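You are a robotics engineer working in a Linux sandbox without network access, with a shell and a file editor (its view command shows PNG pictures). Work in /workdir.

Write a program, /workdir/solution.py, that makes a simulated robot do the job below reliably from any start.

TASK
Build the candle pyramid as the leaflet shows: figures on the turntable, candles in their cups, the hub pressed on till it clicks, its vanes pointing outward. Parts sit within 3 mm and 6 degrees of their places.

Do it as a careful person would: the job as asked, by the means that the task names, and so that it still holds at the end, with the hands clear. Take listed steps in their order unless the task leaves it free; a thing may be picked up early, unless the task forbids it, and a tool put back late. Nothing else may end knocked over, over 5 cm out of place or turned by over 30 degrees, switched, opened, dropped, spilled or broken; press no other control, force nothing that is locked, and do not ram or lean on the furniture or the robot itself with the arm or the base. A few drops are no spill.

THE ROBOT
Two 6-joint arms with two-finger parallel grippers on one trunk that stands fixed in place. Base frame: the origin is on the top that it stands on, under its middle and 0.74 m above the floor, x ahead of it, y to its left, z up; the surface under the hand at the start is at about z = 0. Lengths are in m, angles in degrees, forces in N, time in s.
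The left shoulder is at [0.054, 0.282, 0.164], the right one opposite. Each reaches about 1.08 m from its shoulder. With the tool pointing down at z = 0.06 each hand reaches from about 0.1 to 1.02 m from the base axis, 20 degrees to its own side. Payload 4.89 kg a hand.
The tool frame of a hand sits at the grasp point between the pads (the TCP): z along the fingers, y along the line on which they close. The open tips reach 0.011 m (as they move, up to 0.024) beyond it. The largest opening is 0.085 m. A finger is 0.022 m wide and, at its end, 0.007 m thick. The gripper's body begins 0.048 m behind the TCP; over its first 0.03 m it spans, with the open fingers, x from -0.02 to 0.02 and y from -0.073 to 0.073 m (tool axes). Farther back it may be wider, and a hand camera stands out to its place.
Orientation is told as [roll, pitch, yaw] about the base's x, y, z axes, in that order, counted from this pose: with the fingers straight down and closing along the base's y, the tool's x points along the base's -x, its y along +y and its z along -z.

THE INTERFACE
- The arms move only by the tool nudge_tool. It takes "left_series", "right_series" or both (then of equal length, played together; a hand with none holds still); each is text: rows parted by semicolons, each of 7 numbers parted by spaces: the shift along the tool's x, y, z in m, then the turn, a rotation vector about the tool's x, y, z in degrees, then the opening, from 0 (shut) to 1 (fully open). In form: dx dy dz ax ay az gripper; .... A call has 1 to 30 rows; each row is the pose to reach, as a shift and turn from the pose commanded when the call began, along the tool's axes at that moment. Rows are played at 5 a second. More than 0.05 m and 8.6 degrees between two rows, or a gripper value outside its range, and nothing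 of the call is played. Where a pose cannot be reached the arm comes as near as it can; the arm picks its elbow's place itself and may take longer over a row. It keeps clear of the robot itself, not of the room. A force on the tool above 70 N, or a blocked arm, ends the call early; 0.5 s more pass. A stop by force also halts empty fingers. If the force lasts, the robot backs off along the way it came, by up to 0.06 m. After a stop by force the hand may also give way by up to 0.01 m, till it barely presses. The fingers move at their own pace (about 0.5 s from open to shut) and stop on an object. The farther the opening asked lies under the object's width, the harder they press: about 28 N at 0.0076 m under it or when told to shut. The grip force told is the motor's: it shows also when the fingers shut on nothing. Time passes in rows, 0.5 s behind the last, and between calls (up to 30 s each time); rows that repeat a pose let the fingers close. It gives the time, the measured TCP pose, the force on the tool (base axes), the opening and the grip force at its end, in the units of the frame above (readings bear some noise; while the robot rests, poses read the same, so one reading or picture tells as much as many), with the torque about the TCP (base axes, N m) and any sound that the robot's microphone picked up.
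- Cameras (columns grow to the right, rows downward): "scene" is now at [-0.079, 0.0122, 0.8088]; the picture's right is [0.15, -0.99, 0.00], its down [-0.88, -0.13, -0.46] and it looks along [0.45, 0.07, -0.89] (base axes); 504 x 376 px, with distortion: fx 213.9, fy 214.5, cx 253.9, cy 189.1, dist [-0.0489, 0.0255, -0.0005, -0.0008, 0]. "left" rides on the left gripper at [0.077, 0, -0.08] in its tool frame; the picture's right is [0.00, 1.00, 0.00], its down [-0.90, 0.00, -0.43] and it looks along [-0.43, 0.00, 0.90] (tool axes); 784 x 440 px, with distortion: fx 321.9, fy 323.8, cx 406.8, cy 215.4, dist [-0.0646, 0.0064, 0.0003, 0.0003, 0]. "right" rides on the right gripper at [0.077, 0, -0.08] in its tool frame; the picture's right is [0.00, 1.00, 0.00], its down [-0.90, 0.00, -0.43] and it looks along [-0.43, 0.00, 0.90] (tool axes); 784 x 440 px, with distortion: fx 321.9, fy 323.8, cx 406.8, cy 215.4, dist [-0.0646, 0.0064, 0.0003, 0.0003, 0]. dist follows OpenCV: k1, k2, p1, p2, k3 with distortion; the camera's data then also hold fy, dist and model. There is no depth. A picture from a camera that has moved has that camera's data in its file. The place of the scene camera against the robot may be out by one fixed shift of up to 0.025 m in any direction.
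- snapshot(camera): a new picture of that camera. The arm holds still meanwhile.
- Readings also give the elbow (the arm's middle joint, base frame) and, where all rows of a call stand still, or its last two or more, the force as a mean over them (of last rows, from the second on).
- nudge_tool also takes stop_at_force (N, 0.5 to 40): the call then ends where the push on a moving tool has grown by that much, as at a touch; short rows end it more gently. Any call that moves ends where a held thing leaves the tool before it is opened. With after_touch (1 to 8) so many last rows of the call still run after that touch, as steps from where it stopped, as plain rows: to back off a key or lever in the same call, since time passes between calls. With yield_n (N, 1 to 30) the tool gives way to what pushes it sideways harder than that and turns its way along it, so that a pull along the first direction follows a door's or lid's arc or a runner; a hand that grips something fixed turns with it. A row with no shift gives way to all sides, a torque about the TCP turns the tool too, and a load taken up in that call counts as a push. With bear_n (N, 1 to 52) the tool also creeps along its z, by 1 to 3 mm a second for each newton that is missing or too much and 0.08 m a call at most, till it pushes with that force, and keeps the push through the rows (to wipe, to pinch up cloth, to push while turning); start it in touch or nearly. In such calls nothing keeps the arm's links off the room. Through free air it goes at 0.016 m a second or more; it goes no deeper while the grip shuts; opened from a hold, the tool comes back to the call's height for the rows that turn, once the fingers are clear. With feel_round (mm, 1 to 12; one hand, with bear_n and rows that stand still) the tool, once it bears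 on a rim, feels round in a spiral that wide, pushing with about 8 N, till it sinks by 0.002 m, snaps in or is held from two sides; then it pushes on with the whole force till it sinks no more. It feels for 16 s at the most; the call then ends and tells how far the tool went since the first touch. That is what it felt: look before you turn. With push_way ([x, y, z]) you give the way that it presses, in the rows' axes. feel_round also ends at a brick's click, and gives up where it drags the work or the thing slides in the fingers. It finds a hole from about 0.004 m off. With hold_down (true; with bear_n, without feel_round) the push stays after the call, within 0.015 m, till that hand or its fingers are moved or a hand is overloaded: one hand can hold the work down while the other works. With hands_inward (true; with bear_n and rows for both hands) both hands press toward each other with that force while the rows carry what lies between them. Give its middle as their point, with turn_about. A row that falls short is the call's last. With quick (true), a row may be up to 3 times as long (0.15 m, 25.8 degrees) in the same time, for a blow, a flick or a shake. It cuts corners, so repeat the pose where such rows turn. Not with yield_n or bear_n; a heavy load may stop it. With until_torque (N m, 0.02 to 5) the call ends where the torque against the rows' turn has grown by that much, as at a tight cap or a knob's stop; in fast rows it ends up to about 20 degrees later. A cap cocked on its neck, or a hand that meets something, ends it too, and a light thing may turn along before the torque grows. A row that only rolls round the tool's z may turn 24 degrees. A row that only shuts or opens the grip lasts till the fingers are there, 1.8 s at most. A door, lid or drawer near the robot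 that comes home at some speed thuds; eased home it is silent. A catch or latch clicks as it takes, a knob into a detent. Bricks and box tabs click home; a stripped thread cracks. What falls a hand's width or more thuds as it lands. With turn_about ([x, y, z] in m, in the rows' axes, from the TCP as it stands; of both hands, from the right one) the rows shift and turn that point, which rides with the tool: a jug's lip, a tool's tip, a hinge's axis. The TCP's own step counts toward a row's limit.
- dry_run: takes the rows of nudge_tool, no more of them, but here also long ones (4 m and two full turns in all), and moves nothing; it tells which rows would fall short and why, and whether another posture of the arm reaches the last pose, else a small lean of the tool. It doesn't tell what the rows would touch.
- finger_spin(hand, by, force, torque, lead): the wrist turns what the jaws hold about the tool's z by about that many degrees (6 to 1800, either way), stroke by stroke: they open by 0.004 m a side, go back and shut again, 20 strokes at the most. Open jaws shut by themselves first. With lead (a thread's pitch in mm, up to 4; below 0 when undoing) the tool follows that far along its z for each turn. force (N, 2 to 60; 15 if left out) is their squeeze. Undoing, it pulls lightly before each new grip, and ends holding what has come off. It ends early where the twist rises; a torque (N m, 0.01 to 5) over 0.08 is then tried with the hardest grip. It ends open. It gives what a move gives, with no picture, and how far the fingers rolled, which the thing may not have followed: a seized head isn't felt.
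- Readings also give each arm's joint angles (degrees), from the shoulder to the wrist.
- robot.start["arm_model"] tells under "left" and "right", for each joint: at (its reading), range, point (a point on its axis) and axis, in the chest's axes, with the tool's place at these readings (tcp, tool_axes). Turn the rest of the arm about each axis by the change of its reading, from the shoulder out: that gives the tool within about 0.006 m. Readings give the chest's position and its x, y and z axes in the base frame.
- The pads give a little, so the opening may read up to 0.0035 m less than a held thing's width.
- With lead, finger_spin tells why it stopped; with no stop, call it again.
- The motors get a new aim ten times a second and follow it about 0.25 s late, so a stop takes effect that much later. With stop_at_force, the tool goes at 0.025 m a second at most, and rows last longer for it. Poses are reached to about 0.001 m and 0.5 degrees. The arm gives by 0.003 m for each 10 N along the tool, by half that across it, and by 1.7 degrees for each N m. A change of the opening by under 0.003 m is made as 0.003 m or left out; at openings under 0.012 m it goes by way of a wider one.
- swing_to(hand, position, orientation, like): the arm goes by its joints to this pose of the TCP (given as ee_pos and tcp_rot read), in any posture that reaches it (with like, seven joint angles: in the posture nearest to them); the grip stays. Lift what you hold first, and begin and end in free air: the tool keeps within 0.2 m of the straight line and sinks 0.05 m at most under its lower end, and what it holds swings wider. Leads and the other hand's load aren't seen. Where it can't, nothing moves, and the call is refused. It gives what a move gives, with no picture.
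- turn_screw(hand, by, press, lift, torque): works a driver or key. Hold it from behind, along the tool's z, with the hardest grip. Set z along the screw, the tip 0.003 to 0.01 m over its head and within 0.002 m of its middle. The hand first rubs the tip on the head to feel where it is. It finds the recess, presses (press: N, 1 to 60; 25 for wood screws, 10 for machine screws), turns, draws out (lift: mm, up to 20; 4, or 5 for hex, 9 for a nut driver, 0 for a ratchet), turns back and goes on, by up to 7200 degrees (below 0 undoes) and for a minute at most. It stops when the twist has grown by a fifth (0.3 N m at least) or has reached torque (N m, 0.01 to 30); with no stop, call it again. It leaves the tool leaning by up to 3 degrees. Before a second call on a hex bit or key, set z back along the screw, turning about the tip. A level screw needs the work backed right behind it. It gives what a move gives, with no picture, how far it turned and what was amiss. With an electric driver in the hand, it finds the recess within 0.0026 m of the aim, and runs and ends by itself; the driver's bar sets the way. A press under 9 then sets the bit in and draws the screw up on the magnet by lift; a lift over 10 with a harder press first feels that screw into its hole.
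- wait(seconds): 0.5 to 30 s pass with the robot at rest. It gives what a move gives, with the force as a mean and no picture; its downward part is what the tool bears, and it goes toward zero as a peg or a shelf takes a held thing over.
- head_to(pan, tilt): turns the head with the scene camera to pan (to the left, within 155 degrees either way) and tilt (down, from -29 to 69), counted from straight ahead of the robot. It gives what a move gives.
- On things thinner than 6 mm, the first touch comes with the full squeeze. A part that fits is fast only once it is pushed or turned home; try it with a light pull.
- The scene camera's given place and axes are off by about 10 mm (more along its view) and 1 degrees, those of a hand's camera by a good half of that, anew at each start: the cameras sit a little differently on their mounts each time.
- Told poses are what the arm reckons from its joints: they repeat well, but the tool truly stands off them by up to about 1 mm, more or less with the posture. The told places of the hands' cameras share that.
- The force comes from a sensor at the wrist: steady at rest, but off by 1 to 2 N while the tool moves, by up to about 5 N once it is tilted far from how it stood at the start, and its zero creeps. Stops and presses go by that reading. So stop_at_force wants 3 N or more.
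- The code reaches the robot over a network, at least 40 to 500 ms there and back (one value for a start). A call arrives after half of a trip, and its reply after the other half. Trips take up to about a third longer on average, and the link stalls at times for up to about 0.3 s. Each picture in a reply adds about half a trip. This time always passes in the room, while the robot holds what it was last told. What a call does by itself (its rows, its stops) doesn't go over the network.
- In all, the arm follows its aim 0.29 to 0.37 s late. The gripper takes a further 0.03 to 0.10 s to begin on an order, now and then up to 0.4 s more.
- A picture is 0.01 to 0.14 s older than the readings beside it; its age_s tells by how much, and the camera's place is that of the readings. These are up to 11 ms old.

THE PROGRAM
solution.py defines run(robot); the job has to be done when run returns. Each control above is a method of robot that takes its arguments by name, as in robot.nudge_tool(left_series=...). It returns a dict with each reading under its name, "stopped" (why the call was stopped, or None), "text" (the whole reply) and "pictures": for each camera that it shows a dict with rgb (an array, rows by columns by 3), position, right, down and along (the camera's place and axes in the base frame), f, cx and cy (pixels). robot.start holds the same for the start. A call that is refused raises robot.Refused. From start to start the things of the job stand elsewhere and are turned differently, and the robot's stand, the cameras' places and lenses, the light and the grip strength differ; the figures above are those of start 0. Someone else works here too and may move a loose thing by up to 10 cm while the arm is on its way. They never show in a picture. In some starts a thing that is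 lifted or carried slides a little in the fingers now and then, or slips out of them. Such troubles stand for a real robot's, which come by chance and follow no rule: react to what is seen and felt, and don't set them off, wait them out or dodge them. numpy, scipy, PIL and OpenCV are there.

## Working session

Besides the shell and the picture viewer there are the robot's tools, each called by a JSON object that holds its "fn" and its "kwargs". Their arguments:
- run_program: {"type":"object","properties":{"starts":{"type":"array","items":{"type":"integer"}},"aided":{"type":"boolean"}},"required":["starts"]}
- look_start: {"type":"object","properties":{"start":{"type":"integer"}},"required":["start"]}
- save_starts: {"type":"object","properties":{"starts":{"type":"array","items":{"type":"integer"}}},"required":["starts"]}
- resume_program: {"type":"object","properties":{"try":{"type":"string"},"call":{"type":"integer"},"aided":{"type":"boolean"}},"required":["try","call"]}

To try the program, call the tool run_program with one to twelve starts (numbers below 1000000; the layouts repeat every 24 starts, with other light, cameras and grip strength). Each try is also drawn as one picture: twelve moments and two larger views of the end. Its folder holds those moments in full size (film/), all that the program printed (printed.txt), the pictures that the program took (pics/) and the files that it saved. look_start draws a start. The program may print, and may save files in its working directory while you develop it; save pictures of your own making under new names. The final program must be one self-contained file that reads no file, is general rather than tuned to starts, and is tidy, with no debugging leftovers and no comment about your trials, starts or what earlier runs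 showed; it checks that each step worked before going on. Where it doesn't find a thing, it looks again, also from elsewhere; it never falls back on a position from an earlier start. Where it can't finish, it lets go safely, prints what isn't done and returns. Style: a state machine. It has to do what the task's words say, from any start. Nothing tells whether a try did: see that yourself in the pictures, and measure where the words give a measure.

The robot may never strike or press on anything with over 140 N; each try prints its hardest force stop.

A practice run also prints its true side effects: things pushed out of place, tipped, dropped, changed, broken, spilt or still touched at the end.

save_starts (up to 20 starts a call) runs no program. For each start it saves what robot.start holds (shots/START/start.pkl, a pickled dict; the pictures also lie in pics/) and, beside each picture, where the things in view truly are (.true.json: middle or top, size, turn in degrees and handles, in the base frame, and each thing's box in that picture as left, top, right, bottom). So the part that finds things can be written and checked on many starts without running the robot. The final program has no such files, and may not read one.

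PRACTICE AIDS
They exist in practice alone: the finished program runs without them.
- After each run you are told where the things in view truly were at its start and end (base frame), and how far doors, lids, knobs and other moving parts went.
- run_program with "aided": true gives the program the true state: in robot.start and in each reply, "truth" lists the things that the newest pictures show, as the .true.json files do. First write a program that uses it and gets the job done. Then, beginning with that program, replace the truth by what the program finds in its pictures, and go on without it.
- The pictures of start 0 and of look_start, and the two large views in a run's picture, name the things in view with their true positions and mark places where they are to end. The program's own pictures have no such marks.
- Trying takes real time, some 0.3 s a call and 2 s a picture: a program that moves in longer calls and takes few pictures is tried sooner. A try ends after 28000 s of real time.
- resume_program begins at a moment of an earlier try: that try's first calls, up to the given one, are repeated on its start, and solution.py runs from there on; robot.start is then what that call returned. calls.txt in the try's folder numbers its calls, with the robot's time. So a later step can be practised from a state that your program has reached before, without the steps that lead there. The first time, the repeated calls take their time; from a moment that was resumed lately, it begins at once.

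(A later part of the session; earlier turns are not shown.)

```bash
cd /workdir && cat src/d_kinematics.py src/e_arm.py src/f_room.py
```

```text
# ---------------------------------------------------------------- kinematics

class Linkage:
    """One arm in its elbow-up posture. The left one is worked out as the right one's mirror image."""

    def __init__(self, model, chest):
        used = [i for i, axis in enumerate(model["axis"]) if any(axis)]
        pivots = np.array(model["point"])[used] + chest
        axes = unit(np.array(model["axis"])[used])
        across = axes[1]
        links = np.diff(pivots, axis=0)
        flat = length(links - np.outer(links @ across, across))
        self.mirror = np.array([1.0, -np.sign(pivots[0, 1]), 1.0])
        self.foot = pivots[0] * self.mirror
        self.upper, self.fore = flat[1], flat[2]
        self.wrist = abs(links[4] @ axes[4])
        self.offsets = np.abs((pivots - pivots[0]) @ across)
        self.hand = abs((np.array(model["tcp"]) + chest - pivots[4]) @ axes[5])
        self.limits = np.radians(np.array(model["range"])[used] + [5.0, -5.0])
        self.limits[2, 0] = np.radians(14.0)
        self.limits[4] = np.radians([20.0, 160.0])

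    @staticmethod
    def _axes(pan):
        zero = np.zeros_like(pan)
        return np.stack([np.cos(pan), np.sin(pan), zero], -1), np.stack([-np.sin(pan), np.cos(pan), zero], -1)

    def joints(self, poses):
        """Joint angles for a stack of tool poses, and which of the poses are in reach."""
        x, z, place = (poses[:, :3, k] * self.mirror for k in (0, 2, 3))
        centre = place - self.hand * z - self.foot
        sine = self.offsets[5] / np.maximum(length(centre[:, :2]), 1e-6)
        pan = np.arctan2(centre[:, 1], centre[:, 0]) - np.arcsin(np.minimum(sine, 1.0))
        ahead, across = self._axes(pan)
        lean = np.sum(z * across, 1)
        normal = unit(across * lean[:, None] - z)
        out = np.cross(across, normal)
        dip = np.arctan2(np.sum(normal * ahead, 1), normal[:, 2])
        knuckle = centre - self.wrist * out
        far, high = np.sum(knuckle * ahead, 1), knuckle[:, 2]
        cosine = (far ** 2 + high ** 2 - self.upper ** 2 - self.fore ** 2) / (2 * self.upper * self.fore)
        elbow = np.arccos(np.clip(cosine, -1.0, 1.0))
        lift = np.arctan2(far, high) - np.arctan2(self.fore * np.sin(elbow), self.upper + self.fore * np.cos(elbow))
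        roll = np.arctan2(np.sum(x * np.cross(out, z), 1), -np.sum(x * out, 1))
        angles = np.stack([pan, lift, elbow, lift + elbow - dip, np.arccos(np.clip(lean, -1.0, 1.0)), roll], 1)
        within = (angles > self.limits[:, 0]) & (angles < self.limits[:, 1])
        return angles, within.all(1) & (sine < 0.8)

    def _chain(self, angles):
        pan, lift, elbow, nod = angles.T[:4, :, None]
        ahead, across = self._axes(pan[:, 0])
        bend = self.foot + self.upper * (ahead * np.sin(lift) + UP * np.cos(lift))
        knuckle = bend + self.fore * (ahead * np.sin(lift + elbow) + UP * np.cos(lift + elbow))
        dip = lift + elbow - nod
        return across, ahead * np.cos(dip) - UP * np.sin(dip), bend, knuckle

    def poses(self, angles):
        across, out, _, knuckle = self._chain(angles)
        swing, roll = angles.T[4:, :, None]
        z = across * np.cos(swing) - np.cross(out, across) * np.sin(swing)
        x = np.cross(out, z) * np.sin(roll) - out * np.cos(roll)
        place = knuckle + self.offsets[5] * across + self.wrist * out + self.hand * z
        x, z, place = x * self.mirror, z * self.mirror, place * self.mirror
        poses = np.tile(np.eye(4), (len(angles), 1, 1))
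        poses[:, :3] = np.stack([x, np.cross(z, x), z, place], -1)
        return poses

    def capsules(self, angles):
        """(ends, other ends, radius) of the foot, shoulder, upper arm, elbow, forearm and two wrist links."""
        across, out, bend, knuckle = self._chain(angles)
        foot = np.broadcast_to(self.foot, bend.shape)
        upper, wrist = self.offsets[1] * across, knuckle + self.offsets[5] * across
        links = [(foot - 0.15 * UP, foot + 0.02 * UP, 0.062),
                 (foot + 0.038 * across, foot + 0.158 * across, 0.06),
                 (foot + upper, bend + upper, 0.05),
                 (bend, bend + 0.147 * across, 0.06),
                 (bend, knuckle, 0.042),
                 (knuckle - 0.013 * across, wrist, 0.04),
                 (wrist - 0.01 * out, wrist + 0.11 * out, 0.04)]
        return [(a * self.mirror, b * self.mirror, radius) for a, b, radius in links]


def capsule_distance(points, a, b, radius):
    """Distances of points (k, n, 3) from one capsule, or from k capsules."""
    offset, axis = points - a[..., None, :], (b - a)[..., None, :]
    share = np.clip(np.sum(offset * axis, -1) / np.sum(axis * axis, -1), 0.0, 1.0)
    return length(offset - share[..., None] * axis) - radius


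# ---------------------------------------------------------------- arms

FULLY_OPEN = 0.085
PICK_SPARES, RELEASE_SPARE = (0.022, 0.01), 0.008
STANDOFF, LIFT, HOVER = 0.07, 0.03, 0.025
MOST_ROWS = 30


class Setback(Exception):
    """A step did not go as planned."""


def rows_needed(poses, pace):
    """The running count of rows along a stack of poses, at so many metres a row."""
    shifts = length(np.diff(poses[:, :3, 3], axis=0))
    turns = Rotation.from_matrix(poses[1:, :3, :3] @ poses[:-1, :3, :3].swapaxes(1, 2)).magnitude()
    return np.r_[0.0, np.cumsum(np.maximum(shifts / pace, np.degrees(turns) / min(7.5, pace / MM)))]


def straight(start, end, pace):
    count = int(rows_needed(np.array([start, end]), pace)[-1]) + 1
    return line(start, end, np.arange(1, count + 1) / count)


class Arm:
    """One arm with its gripper and its camera. aim is the commanded pose of the tool, pose the true one."""

    def __init__(self, robot, side):
        self.robot, self.side, self.reply = robot, side, robot.start
        self.linkage = Linkage(robot.start["arm_model"][side], np.array(robot.start["chest position"]))
        self.aim = self.pose = camera_pose(robot.start["pictures"][side]) @ inverse(CAMERA_IN_TOOL)
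        self.opening = FULLY_OPEN
        self.mount, self.table = np.eye(4), None
        self.heard = ""

    def reading(self, name):
        return self.reply[f"{self.side}_{name}"]

    @property
    def width(self):
        return float(np.clip(self.reading("grip_width"), 0.0, FULLY_OPEN))

    def hand(self, pose):
        return [Thing(kind, pose) for kind in hand_kinds(round(self.width / MM))]

    def picture(self):
        """A new picture. Its camera's place also tells the tool's pose more finely than a reading does."""
        picture = self.robot.snapshot(camera=self.side)["pictures"][self.side]
        self.found_at(camera_pose(picture) @ inverse(CAMERA_IN_TOOL))
        return picture

    def found_at(self, pose):
        """Takes note of a measured pose. The tool lands within a millimetre of its aim, now here and now there."""
        self.aim, self.pose = shift(*np.clip((self.aim - pose)[:3, 3], -0.25 * MM, 0.25 * MM)) @ pose, pose

    def series(self, poses):
        steps = inverse(self.aim) @ np.array(poses)
        turns = Rotation.from_matrix(steps[:, :3, :3]).as_rotvec(degrees=True)
        for before, row in itertools.pairwise(turns):
            if length(row - before) > 180:
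                row -= 360 * unit(row)
        rows = np.c_[steps[:, :3, 3], turns, np.full(len(steps), self.opening / FULLY_OPEN)]
        return {f"{self.side}_series": "; ".join(" ".join(f"{value:.6f}" for value in row) for row in rows)}

    def can_play(self, poses):
        some = poses[::-(len(poses) // MOST_ROWS + 1)][::-1]
        return "would fall short" not in self.robot.dry_run(**self.series(some))["text"]

    def play(self, poses, **options):
        """Moves through the poses and comes to rest. Tells whether the tool got to the last one."""
        poses = list(poses) + [poses[-1]] * 2
        for first in range(0, len(poses), MOST_ROWS):
            rows = poses[first:first + MOST_ROWS]
            self.reply = self.robot.nudge_tool(**self.series(rows), **options)
            self.heard += str(self.reply.get("heard", ""))
            self.aim = self.pose = rows[-1]
            place, (roll, pitch, yaw) = self.reading("ee_pos"), self.reading("tcp_rot")
            if self.reply["stopped"] or "out of reach" in self.reply["text"] or length(self.aim[:3, 3] - place) > 0.015:
                self.aim = min(rows, key=lambda row: length(row[:3, 3] - place))
                self.found_at(tool_pose(place, yaw, pitch) @ turn("x", -roll))
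                return False
        return True

    def slide(self, *goals, pace=0.005, force=8):
        """Goes gently along straight lines, and stops at a touch. Tells whether it got there."""
        legs = [straight(start, end, pace) for start, end in zip((self.aim,) + goals, goals)]
        return self.play(np.concatenate(legs), stop_at_force=force)

    def open_to(self, opening):
        self.opening = min(opening, FULLY_OPEN)
        self.play([self.aim] * 3)


# ---------------------------------------------------------------- keeping clear

BARE, TIGHT, ENOUGH, AMPLE = 0.002, 0.006, 0.02, 0.03
SELF_MARGIN = 0.02


def skin_beads(things):
    return [np.pad(apply(thing.pose, thing.kind.skin), ((0, 0), (0, 1))) for thing in things]


def capsule_beads(capsules):
    """Beads along single capsules, or along each of a stack of them."""
    return [np.pad(np.linspace(a, b, int(length(b - a).max() / 0.025) + 2).reshape(-1, 3),
                   ((0, 0), (0, 1)), constant_values=radius) for a, b, radius in capsules]


def arm_beads(arm, poses):
    hands = thinned(np.concatenate(skin_beads(thing for pose in poses for thing in arm.hand(pose))), 0.012)
    return [hands] + capsule_beads(arm.linkage.capsules(arm.linkage.joints(np.array(poses))[0]))


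class Room:
    """What one arm keeps clear of: beads (x, y, z, radius), a floor with slabs on it, and two walls with a corner."""

    def __init__(self, arm, beads, floor, slabs, corner):
        """Where the arm stands now always counts as clear, so that it can leave."""
        self.linkage, self.beads, self.floor = arm.linkage, beads, floor
        self.slabs = [(slab.kind.solids[0], inverse(slab.pose)) for slab in slabs]
        self.corner = np.maximum(corner, arm_beads(arm, [arm.aim])[0][:, :2].max(0) + ENOUGH)
        self.coarse = thinned(beads[np.argsort(-beads[:, 2])], 0.02)
        self.allowance = np.maximum(0.0, TIGHT + 2 * MM - self.link_gaps(arm.aim[None]))

    def heights(self, points):
        """How far points are above the floor or a slab."""
        result = points[:, 2] - self.floor
        for solid, into in self.slabs:
            if result.min() < solid.high[2] + AMPLE:
                over = solid.distance(apply(into, points) * [1, 1, 0]) < BARE
                result[over] = np.minimum(result[over], points[over, 2] - solid.high[2])
        return result

    def wall_gaps(self, points):
        return (self.corner - points[..., :2]).min(-1)

    def link_gaps(self, poses):
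        """How far each link is from things and walls, and the hand and the wrist from their own arm."""
        links = self.linkage.capsules(self.linkage.joints(poses)[0])
        hand = apply(poses, thinned(np.concatenate([kind.corners for kind in hand_kinds(85)]), 0.02))
        wrist = np.stack([end for link in links[5:] for end in link[:2]], 1)
        gaps = []
        for a, b, radius in links[1:]:
            gaps.append((capsule_distance(self.coarse[:, :3], a, b, radius + 0.01) - self.coarse[:, 3]).min(1))
            gaps.append(np.minimum(self.wall_gaps(a), self.wall_gaps(b)) - radius)
        for a, b, radius in links[:4]:
            gaps.append(capsule_distance(hand, a, b, radius + SELF_MARGIN).min(1))
            gaps.append(capsule_distance(wrist, a, b, radius + SELF_MARGIN).min(1) - links[5][2])
        gaps.append(wrist[..., 2].min(1) - links[5][2] - self.floor)
        return np.array(gaps)

    def arm_gaps(self, poses):
        """The smallest gap of the links at each pose; below 0 where it is out of reach."""
        result, reachable = np.full(len(poses), -1.0), self.linkage.joints(poses)[1]
        result[reachable] = (self.link_gaps(poses[reachable]) + self.allowance).min(0)
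        return result

    def gap(self, kind, pose):
        """How far a body is from everything else."""
        near = self.beads[length(self.beads[:, :3] - point(pose, kind.middle)) - self.beads[:, 3] < kind.radius + AMPLE]
        corners = apply(pose, kind.corners)
        gaps = [AMPLE, self.heights(corners).min(), self.wall_gaps(corners).min()]
        if len(near):
            local = (near[:, :3] - pose[:3, 3]) @ pose[:3, :3]
            gaps += [(solid.distance(local) - near[:, 3]).min() for solid in kind.solids]
        return min(gaps)

    def clearance(self, poses, bodies, least):
        """The smallest gap of the arm and its bodies (kind, pose in the tool, weight); gives up under least."""
        result = min(AMPLE, self.arm_gaps(np.array(poses)).min())
        for pose, (kind, local, weight) in itertools.product(poses, bodies):
            if result < least:
                break
            result = min(result, weight * self.gap(kind, pose @ local))
        return result

    def strain(self, poses, width):
        """How awkward it is to work at these poses, where the hand may come closer than the arm: 0 to infinite."""
        bodies = [(kind, np.eye(4), weight) for kind, weight in zip(hand_kinds(round(width / MM)), (6, 2, 2))]
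        gap = self.clearance(poses, bodies, TIGHT)
        return AMPLE / gap - 1 if gap >= TIGHT else np.inf

    def is_clear(self, poses, bodies, least):
        return all(self.clearance(some, bodies, least) >= least for some in (poses[::-4], poses))

    def ways_out(self, pose, bodies):
        """Chains of poses that lead into free air: straight up or back, and then ever more at random."""
        least = max(min(ENOUGH, self.clearance([pose], bodies, 0.0)) - 0.004, 0.0005)
        chains = [[pose]]
        for way in (UP, -pose[:3, 2]):
            for near, far in itertools.pairwise(shifted(pose, way, 0.0, 0.05, 0.11, 0.18, 0.26, 0.36)):
                if not self.is_clear(straight(near, far, 0.025), bodies, least):
                    break
                chains.append([pose, far])
        while True:
            yield chains
            chain = chains[DICE.integers(len(chains), size=2).max()]
            onward = shifted(chain[-1], unit(DICE.normal(0.5 * UP)), 0.08)
            if self.is_clear(straight(chain[-1], *onward, 0.01), bodies, min(least, 2 * TIGHT)):
                chains.append(chain + onward)

    def swing(self, start, end, pace):
        """The poses on the way on which all joints turn evenly."""
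        first, last = self.linkage.joints(np.array([start, end]))[0]
        shares = np.linspace(0.0, 1.0, 60)
        counts = rows_needed(self.linkage.poses(first + np.outer(shares, last - first)), pace)
        shares = np.interp(np.linspace(0.0, counts[-1], int(counts[-1]) + 2)[1:], counts, shares)
        return self.linkage.poses(first + np.outer(shares, last - first))

    def routes(self, start, end, bodies, pace):
        """Clear ways from one pose to another: a way out, a swing, and a way in. Narrow ones are gone slowly."""
        def rows(chain, step):
            step = step if self.is_clear(chain, bodies, ENOUGH) else 0.01
            return [row for near, far in itertools.pairwise(chain) for row in (*straight(near, far, step), far)]

        for count, outs, ins in zip(range(200), self.ways_out(start, bodies), self.ways_out(end, bodies)):
            pairs = list(itertools.product(outs, ins))
            pairs.sort(key=lambda pair: sum(length((chain[-1] - chain[0])[:3, 3]) for chain in pair))
            if count:
                pairs = [pairs[DICE.integers(len(pairs), size=3).max()]]
            for least, step in ((ENOUGH, pace / 2 if count else pace), (TIGHT, 0.01))[:1 + (count > 60)]:
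                for out, into in pairs:
                    if self.is_clear(self.swing(out[-1], into[-1], min(0.02, step)), bodies, least):
                        yield [*rows(out, step), *self.swing(out[-1], into[-1], step), into[-1],
                               *rows(into[::-1], step)]
```

```bash
cd /workdir && cat src/g_cell.py; cat pt.sh plan_test.py why.py lg.sh
```

```text
# ---------------------------------------------------------------- the work cell

SURE_TABLE = np.array([[-0.06, -0.55], [0.7, 0.53]])
TALLEST_THING = 0.26
PARTS = (TURNTABLE, HUB, CANDLE, POST, VANE, CROSSBAR, FIR, SNOWMAN)
SPINNING = (TURNTABLE, HUB)
HOLDERS = {LONG_RACK: (CANDLE, POST), VANE_RACK: (VANE,), BLOCK: (TURNTABLE,)}
CAMERA_PLAY = doubt(1, 1, 0.15, 0.15)
PEG_PLAY = doubt(0.1, 0.3, 0.05, 0.01)
PLAY = {BASE: doubt(1, 0.05, 0.01, 0.5), TURNTABLE: doubt(0.1, 0.3, 0.05, 5), CROSSBAR: doubt(0.3, 0.3, 0.1, 0.3),
        HUB: doubt(0.3, 0.5, 0.5, 2), VANE: doubt(0.3, 0.3, 1, 1)}
BASE_VIEWS = ((0.42, 100, 0), (0.38, 170, 5), (0.4, 80, -15), (0.38, -20, 20))


class Cell:
    """Both arms and what is known of the table; moves the arms about and takes pictures."""

    def __init__(self, robot):
        self.arms = [Arm(robot, "right"), Arm(robot, "left")]
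        self.things = []
        self.area, self.floor = SURE_TABLE, TALLEST_THING

    def other(self, arm):
        return self.arms[arm is self.arms[0]]

    def all(self, kind):
        return [thing for thing in self.things if thing.kind is kind]

    @property
    def base(self):
        return self.things[0]

    def loose(self, kind):
        return [thing for thing in self.all(kind) if not thing.host]

    def is_over_base(self, thing):
        return length((thing.pose - self.base.pose)[:2, 3]) < 0.09

    def riders(self, host):
        return [thing for thing in self.things if thing.rides_on(host) and thing is not host]

    def load(self, arm):
        return [thing for thing in self.things if thing.host is arm]

    def bodies(self, arm):
        return [(thing.kind, thing.local, 1) for thing in arm.hand(np.eye(4)) + self.load(arm)]

    def forget(self, lost):
        self.things = [thing for thing in self.things if not thing.rides_on(lost)]

    def room(self, arm, without=None, other_poses=()):
        other = self.other(arm)
        things = [thing for thing in self.things if thing.host is not arm and thing is not without]
        things += [Thing(MAST, shift())] + [Thing(PROP, leaflet.pose) for leaflet in self.all(LEAFLET)]
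        beads = [some + [0, 0, 0, SELF_MARGIN] for some in arm_beads(other, [other.pose, *other_poses])]
        slabs = [thing for thing in things if thing.kind in (BASE, *HOLDERS)]
        return Room(arm, np.concatenate(skin_beads(things) + beads), self.floor, slabs, self.area[1])

    def rooms(self, without=None):
        return {arm: self.room(arm, without) for arm in self.arms}

    def free_spots(self, without):
        """For each arm, the place on its side of the table that is farthest from everything."""
        taken = cKDTree(np.concatenate(skin_beads(thing for thing in self.things if thing is not without))[:, :2])
        grid = np.mgrid[0.24:0.59:0.02, -0.43:0.0:0.02].reshape(2, -1).T
        return [spots[taken.query(spots)[0].argmax()] for spots in (grid * arm.linkage.mirror[:2] for arm in self.arms)]

    def travel(self, arm, goals, least=ENOUGH, onward=lambda goal: []):
        """Takes an arm to the first of the goals that it can get to and go on from. Tells whether there was one."""
        room, bodies = self.room(arm), self.bodies(arm)
        free = (goal for goal in goals if room.clearance([goal], bodies, least) >= least)
        for goal in itertools.islice(free, 10):
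            for route in itertools.islice(room.routes(arm.aim, goal, bodies, 0.025 if self.load(arm) else 0.04), 3):
                if arm.can_play(route + onward(goal)):
                    if not arm.play(route):
                        raise Setback(f"the {arm.side} arm was held up: {arm.reply['stopped']}")
                    return True
        return False

    def withdraw(self, arm):
        """Draws a hand gently out of a tight place: straight up with a load, else along its fingers."""
        if not self.load(arm) and not arm.opening:
            arm.open_to(arm.width + RELEASE_SPARE)
        if self.room(arm).clearance([arm.aim], self.bodies(arm), ENOUGH) < ENOUGH:
            arm.slide(*(raised if self.load(arm) else backed_off)(arm.aim, STANDOFF))

    def rise(self, arm):
        """Takes an arm straight up, as far as it goes toward its resting height."""
        self.travel(arm, [shift(z=height - arm.pose[2, 3]) @ arm.pose for height in (0.6, 0.52, 0.44)], TIGHT)

    def park(self, arm):
        goals = [tool_pose(np.array([x, y, z]) * arm.linkage.mirror)
                 for z in (0.58, 0.45) for x, y in ((0.45, -0.35), (0.48, -0.24), (0.55, -0.15))]
        if min(length(goal[:3, 3] - arm.pose[:3, 3]) for goal in goals[:2]) > 0.02:
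            self.travel(arm, goals)

    def look(self, arm):
        picture = arm.picture()
        if arm.table is None:
            arm.table = table_tint(picture["rgb"])
        return Shot(picture, arm.mount, arm.table, [thing for each in self.arms for thing in each.hand(each.pose)])

    def view(self, arm, target, distance, yaw, pitch):
        """A list of one picture of a place from about this distance and side, or of none."""
        changes = sorted(itertools.product((1.0, 1.2, 1.45), spread(160, 20), spread(45, 15)),
                         key=lambda change: np.abs(change) @ [5, 1 / 40, 1 / 15])
        yaw *= arm.linkage.mirror[1]
        goals = (viewing_pose(target, distance * farther, yaw + aside, pitch + lean) for farther, aside, lean in changes)
        return [self.look(arm)] if self.travel(arm, goals) else []

    def survey(self):
        """Looks the table over with each camera, calibrates them on the base and notes what stands where."""
        views, self.things = [], []
        for arm in self.arms:
            arm.mount = np.eye(4)
            arm.play(straight(arm.aim, shift(z=max(0.0, self.floor + 0.08 - arm.aim[2, 3])) @ arm.aim, 0.04))
        for arm in self.arms:
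            self.rise(self.other(arm))
            if self.all(TURNTABLE) or views:
                self.park(self.other(arm))
            shots = []
            for x, y, yaw, pitch in ((0.36, -0.1, 0, 22), (0.36, -0.36, 0, 22), (0.22, 0.15, 75, 0)):
                shots += self.view(arm, np.array([x, y, 0.0]) * arm.linkage.mirror, 0.5, yaw, pitch)
            for base in self.all(BASE) or guesses(BASE, shift(), shots, self.area, 1):
                for side in BASE_VIEWS:
                    shots += self.view(arm, base.middle, *side)
            views.append(shots)
            base = calibrate(views, self.area)
            if base is None:
                raise Setback("the base is not seen well enough")
            self.things = [base] + search(TURNTABLE, sum(views, []), self.area, [base])
        shots = sum(views, [])
        self.area = table_area(shots)
        for _ in range(2):
            self.take_stock((LEAFLET, *PARTS), shots)
            refine_mounts(views, self.things)
        for arm, some in zip(self.arms, views):
            arm.mount = inverse(some[0].told) @ some[0].pose
        self.seek((LEAFLET, *PARTS), self.base.middle, shots)
        self.note_holders()
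        self.take_stock([BLOCK], shots)
        self.floor = 0.0

    def note_holders(self):
        """A length of rack lies under each part that stands off the table, in line with the next such part."""
        for holder, kinds in HOLDERS.items():
            places = [thing.pose[:2, 3] for thing in self.things if thing.kind in kinds and thing.pose[2, 3] > 0.004]
            for place in places:
                x, y = sorted(places - place, key=length)[:2][-1]
                self.things.append(Thing(holder, shift(*place) @ turn("z", np.degrees(np.arctan2(y, x)))))

    def missing(self, kinds):
        return [kind for kind in kinds if len(self.all(kind)) < kind.count]

    def take_stock(self, kinds, shots, fallen=False):
        for kind in self.missing(kinds):
            for thing in search(kind, shots, self.area, self.things, kind.count - len(self.all(kind)), fallen):
                self.things += self.examine(thing) if fallen else [thing]

    def examine(self, thing):
        """Looks at a find from nearby and from all round. Gives a list of it as it truly lies, or an empty one."""
        arm = self.arm_to_look_at(thing.middle)
        shots = [shot for yaw in (0, 115, -115) for shot in self.view(arm, thing.middle, 0.25, yaw, -5)]
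        around = thing.middle[:2] + np.array([[-1], [1]]) * (0.02 + thing.kind.radius)
        return search(thing.kind, shots, around, self.things, fallen=True) if len(shots) > 1 else [thing]

    def seek(self, kinds, near, shots=()):
        """Looks for missing things from ever more places, beginning near one."""
        shots = list(shots)
        spots = [np.r_[self.area[0] + np.ptp(self.area, axis=0) * share, 0.0]
                 for share in itertools.product((0.27, 0.73), (0.13, 0.38, 0.62, 0.87))]
        spots = [near] * 3 + sorted(spots, key=lambda spot: length(spot - near)) * 2
        for count, spot in enumerate(spots):
            if not self.missing(kinds):
                break
            shots += self.view(self.arm_to_look_at(spot), spot, 0.36, *((0, 20), (110, 0), (-110, 5))[count % 3])
            if len(shots) > 1:
                self.take_stock(kinds, shots, not self.floor or count > 5)

    def arm_to_look_at(self, place):
        arm = self.arms[int(place[1] > 0)]
        self.make_ready_to_look(arm)
        return arm

    def make_ready_to_look(self, arm):
        self.park(self.other(arm))
        if arm.opening < FULLY_OPEN:
            self.park(arm)
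            arm.open_to(FULLY_OPEN)

    def track(self, shots, loose=()):
        """Fits all that is built, and parts that may be farther off, to new pictures. Gives what is not borne out."""
        built = [thing for thing in [self.base] + self.riders(self.base) if thing not in loose]
        fit = Fit([([shot], CAMERA_PLAY) for shot in shots] + [([thing], looseness(thing)) for thing in loose]
                  + [([thing], PLAY.get(thing.kind, PEG_PLAY)) for thing in built])
        for thing in built[1:]:
            thing.local = aligned(thing.local, thing.rest)
        before = [thing.local for thing in built]
        fit.run([*built, *loose], shots, self.things, (6, 4, 2.5, 1.5, 1.5))
        gone = [thing for thing in built if is_gone(thing, shots, self.things)]
        if gone:
            for thing, local in zip(built, before):
                thing.local = local
        return gone

    def review(self):
        """Looks at what is built from several sides. Follows the base and the turntable, and forgets what is gone."""
        base, shots = self.base, []
        for arm in self.arms:
            if not self.load(arm):
                self.make_ready_to_look(arm)
                for yaw in (60, 135):
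                    shots += self.view(arm, base.middle + 0.07 * UP, 0.36, yaw, -15)
        if is_gone(base, shots, self.things):
            for found in search(BASE, shots, self.area, []):
                base.pose = nearest_alike(BASE, found.pose, base.pose)
        for thing in self.riders(base):
            if thing.kind in SPINNING and not self.riders(thing):
                find_spin(thing, shots, self.things)
            elif any(is_gone(rider, shots, self.things) for rider in self.riders(thing)):
                most_alike(thing, level_steps([(0, 0)], range(0, 360, 2)), thing.middle, shots, self.riders(thing))
        strays = [thing for kind in PARTS for thing in self.loose(kind) if self.is_over_base(thing)]
        gone = self.track(shots, strays) + [thing for thing in strays if is_gone(thing, shots, self.things)]
        if base in gone:
            raise Setback("the base is not seen")
        for thing in gone:
            self.forget(thing)

    def watch(self, worker, part, seat, poses):
        """Brings the other hand's camera to where it sees a part and its seat from the side, with no like part behind."""
        watcher = self.other(worker)
        skins = [np.concatenate(skin_beads(things))[:, :3]
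                 for things in ([part], [thing for thing in self.things if thing is not part])]
        marks = [thinned(skin[length(skin - place) < 0.045], 0.008)
                 for skin, place in zip(skins, (part.pose[:3, 3], seat[:3, 3]))]
        screens = [thing for thing in self.things if thing.kind in (POST, LEAFLET, VANE, CANDLE) and thing is not part]
        screens += worker.hand(worker.pose)
        doubles = [thing for thing in self.all(part.kind) if thing is not part]
        target = seat[:3, 3] + 0.02 * UP

        def merit(option):
            distance, yaw, pitch = option
            eye = (viewing_pose(target, *option) @ CAMERA_IN_TOOL)[:3, 3]
            seen = np.prod([1.02 - hidden(eye, points, screens).mean() for points in marks])
            seen *= 1.02 - hidden(eye, 2 * (marks[0] - HOVER * UP) - eye, doubles).mean()
            across = abs(np.sin(np.radians(yaw - heading(worker.pose))))
            return np.sqrt(seen) * (0.3 + across) * np.sin(np.radians(25 - pitch)) / distance

        room = self.room(watcher, other_poses=poses)
        options = list(itertools.product((0.22, 0.26, 0.31, 0.37), range(0, 360, 15), (-40, -28, -15, 0)))
        free = room.arm_gaps(np.array([viewing_pose(target, *option) for option in options])) > ENOUGH
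        ranked = (viewing_pose(target, *option) for option in sorted(itertools.compress(options, free), key=merit)[::-1])
        if watcher.opening < FULLY_OPEN:
            watcher.open_to(FULLY_OPEN)
        return self.travel(watcher, (goal for goal in ranked if room.strain([goal], FULLY_OPEN) < 0.5))


#!/bin/bash
export OMP_NUM_THREADS=1
echo ${@:-$(seq 0 23)} | tr ' ' '\n' | xargs -P 2 -n 1 python plan_test.py > v/o1.txt 2>&1
if [ -n "$WHY" ]; then sed 's/np.float64(\(-\?0\.[0-9][0-9]\?[0-9]\?\)[0-9]*)/\1/g' v/o1.txt | cut -c1-330; else python -c "
for l in open('v/o1.txt'):
    p=l.strip().split(' | '); print(p[0][:40],'|',' | '.join(x for x in p[1:] if 'FAIL' in x or float(x.split()[2][1:])>3.5))"; fi
from dv import *
import harness
K=harness.kinds(vars(lib))
class Fake:
    def __init__(s,st): s.start=pickle.load(open(f'shots/{st%24}/start.pkl','rb'))
rows=[0]
import os; WHY=os.environ.get('WHY')
def play(self,poses,**o):
    self.aim=self.pose=poses[-1]; rows[0]+=len(poses); self.reply=dict(self.reply); self.reply[self.side+'_grip_width']=self.opening or getattr(self,'held',0); return True
Arm.play=play; Arm.can_play=lambda s,p:True
def test(st,W,area,verbose=True):
    job=Job(Fake(st)); c=job.cell; c.things=[Thing(K[n],p) for n,p in W]; c.area=area; c.floor=0
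    for a in c.arms: a.aim=a.pose=tool_pose(np.array([0.48,-0.24,0.58])*a.linkage.mirror)
    out=[]; T=time.time()
    for step in job.steps:
        job.step=step; t=time.time(); rows[0]=0
        try:
            job.approach(); t1=time.time()-t; a=job.arm; a.aim=a.pose=job.part.pose@job.grasp.pick; a.held=job.grasp.width; a.open_to(0); job.part.attach(a); a.aim=a.pose=shift(z=LIFT)@a.pose
            job.carry(); w=c.other(a); eye=(w.pose@CAMERA_IN_TOOL)[:3,3]; d=eye-step.seat(c)[:3,3]
            lean=np.degrees(np.arcsin(job.grasp.tool[2,0]))
            out.append(f"{step.kind.name[:4]} {a.side[0]} c{job.grasp.cost:.1f} z{job.grasp.tool[2,3]*1e3:.0f} l{lean:.0f} y{heading(a.pose):.0f} w{length(d)*100:.0f}/{(heading(w.pose)-heading(a.pose))%360:.0f}/{angle_between(d,UP):.0f} {t1:.0f}+{time.time()-t-t1:.0f}s")
            a.aim=a.pose=job.tool_for(step.seat_for(c,job.part)); job.part.attach(c.all(step.host)[0]); a.open_to(a.width+RELEASE_SPARE); a.aim=a.pose=backed_off(a.pose,STANDOFF)[0]
        except Setback as e:
            out.append(f'{step.kind.name} FAIL {e} {time.time()-t:.0f}s')
            if WHY:
                import why; print(st,step.kind.name,e)
                if job.holding:
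                    a=job.arm; room=c.room(a); print('   now',a.side,pp(a.pose),why.why(c,a,room,[a.pose],a.width,c.bodies(a)[3:]),[round(d,2) for d,_ in room.ways_out(a.pose,c.bodies(a))],[why.why(c,a,room,raised(a.pose,h),a.width,c.bodies(a)[3:]) for h in (.05,.1,.18,.26)])
                    tools=[job.tool_for(step.seat(c)@s) for s in spins(step.kind.turns or 24)]
                    for tl in sorted(tools,key=lambda tl:step.placing_cost(room,tl,a.width))[:2]:
                        g=raised(tl,step.depth+HOVER)[0]; print('   goal',pp(g),step.placing_cost(room,tl,a.width),why.why(c,a,room,[g],a.width,c.bodies(a)[3:]),[round(d,2) for d,_ in room.ways_out(g,c.bodies(a))],[why.why(c,a,room,raised(g,h),a.width,c.bodies(a)[3:]) for h in (.05,.1,.18,.26)])
                else:
                    for p in c.loose(step.kind)[:1]: why.table(c,step,p)
                return
            loose=sorted([x for x in c.all(step.kind) if not isinstance(x.host,Thing)],key=lambda x:not x.host)
            if not loose: loose=[Thing(step.kind,shift())]; c.things+=loose
            job.part=loose[0]; job.part.attach(c.all(step.host)[0]); job.part.pose=step.seat(c)
            for a in c.arms: a.aim=a.pose=tool_pose(np.array([0.48,-0.24,0.58])*a.linkage.mirror)
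        step.part=job.part
    print(st,f'{time.time()-T:.0f}s',' | '.join(o for o in out if verbose or 'FAIL' in o),flush=True)
if __name__=='__main__':
    for st in map(int,sys.argv[1:]):
        test(st,*pickle.load(open(f'v/world{st}.pkl','rb')))
from dv import *
LN=[f'{l}-{w}' for l in ('shoulder','upper','elbow','fore','wr1','wr2') for w in ('things','wall')]+[f'{h}~{l}' for l in ('foot','shoulder','upper','elbow') for h in ('hand','wrist')]+['wrist-floor']
def why(cell,arm,room,poses,width,extra=()):
    poses=np.array(poses); ang,ok=room.linkage.joints(poses)
    if not ok.all():
        bad=((ang<room.linkage.limits[:,0])|(ang>room.linkage.limits[:,1])).any(0); return -1,'reach'+''.join(map(str,np.where(bad)[0]))
    G=(room.link_gaps(poses)+room.allowance).min(1); R=[(G.min(),LN[G.argmin()])]
    for (kind,local,w),n in zip([(k,np.eye(4),w) for k,w in zip(hand_kinds(round(width/MM)),(6,2,2))]+list(extra),('pads','links','palm','load')):
        for i,p in enumerate(poses):
            g=room.gap(kind,p@local); R.append((w*g,n,i,kind,p@local))
    r=min(R,key=lambda r:r[0])
    if len(r)>2 and r[0]<AMPLE:
        kind,p=r[3:]; C=apply(p,kind.corners); o=[(C[:,2].min(),'floor'),(room.wall_gaps(C).min(),'wall')]
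        for t in cell.things+[Thing(PROP,l.pose) for l in cell.all(LEAFLET)]:
            if t.host is arm or t is getattr(room,'without',None): continue
            o.append((min(s.distance(apply(inverse(p)@t.pose,t.kind.skin)).min() for s in kind.solids),t.kind.name))
        m=min(o); nm=m[1] if m[0]<r[0]/{'pads':6,'load':1}.get(r[1],2)+1e-4 else 'robot'
        return r[0],f'{r[1]}{r[2]}/{nm[:7]}'
    return r[:2]
def table(cell,step,part):
    print('  ',part.kind.name,pp(part.pose),'seat',pp(step.seat(cell)))
    turns=spins({VANE:1,CROSSBAR:2}.get(part.kind,24))
    for arm in cell.arms:
        room=cell.room(arm,without=part); room.without=part
        for (at,width,depth,_) in GRIPS[part.kind]:
          for back in range(1+(part.kind is VANE)):
            o=[]
            for lean in LEANS[::2]:
                tool=tool_pose(np.array(at)*MM,180*back,lean)@shift(z=(depth-finger_tip(width))*MM)
                if min(s.distance(apply(inverse(tool),part.kind.skin)).min() for s in PALM.solids)<TIGHT: continue
                a=max(why(cell,arm,room,backed_off(part.pose@s@tool,0,.03,STANDOFF)+raised(part.pose@s@tool,.04),width*MM+PICK_SPARES[1]) for s in turns)
                b=max(why(cell,arm,room,step.working_poses(step.seat(cell)@s@tool),width*MM+RELEASE_SPARE) for s in turns)
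                f=lambda a:f'{a[0]*1e3:.0f}' if a[0]>=TIGHT else f'{max(a[0]*1e3,-99):.0f}{a[1]}'
                o.append(f'{lean}: {f(a)} > {f(b)}')
            print('    ',arm.side[0],at,'b'*back,' | '.join(o))
#!/bin/bash
# lg.sh run from to  : compact log between call numbers
awk -v a=$2 -v b=$3 'match($0,/#[0-9]+/){n=substr($0,RSTART+1,RLENGTH-1)+0} n>=a&&n<=b' runs/$1*/log.txt | grep -v "${4:-look [lr]\|agree base}" | sed "s/{'stop_at_force': \([0-9]*\)}/f\1/; s/stopped in row \([0-9]*\) ([a-z]* hand): the force on the tool changed[^{]*/FSTOP \1 /; s/([0-9.]*s)//; s/^ *//" | cut -c1-200
```

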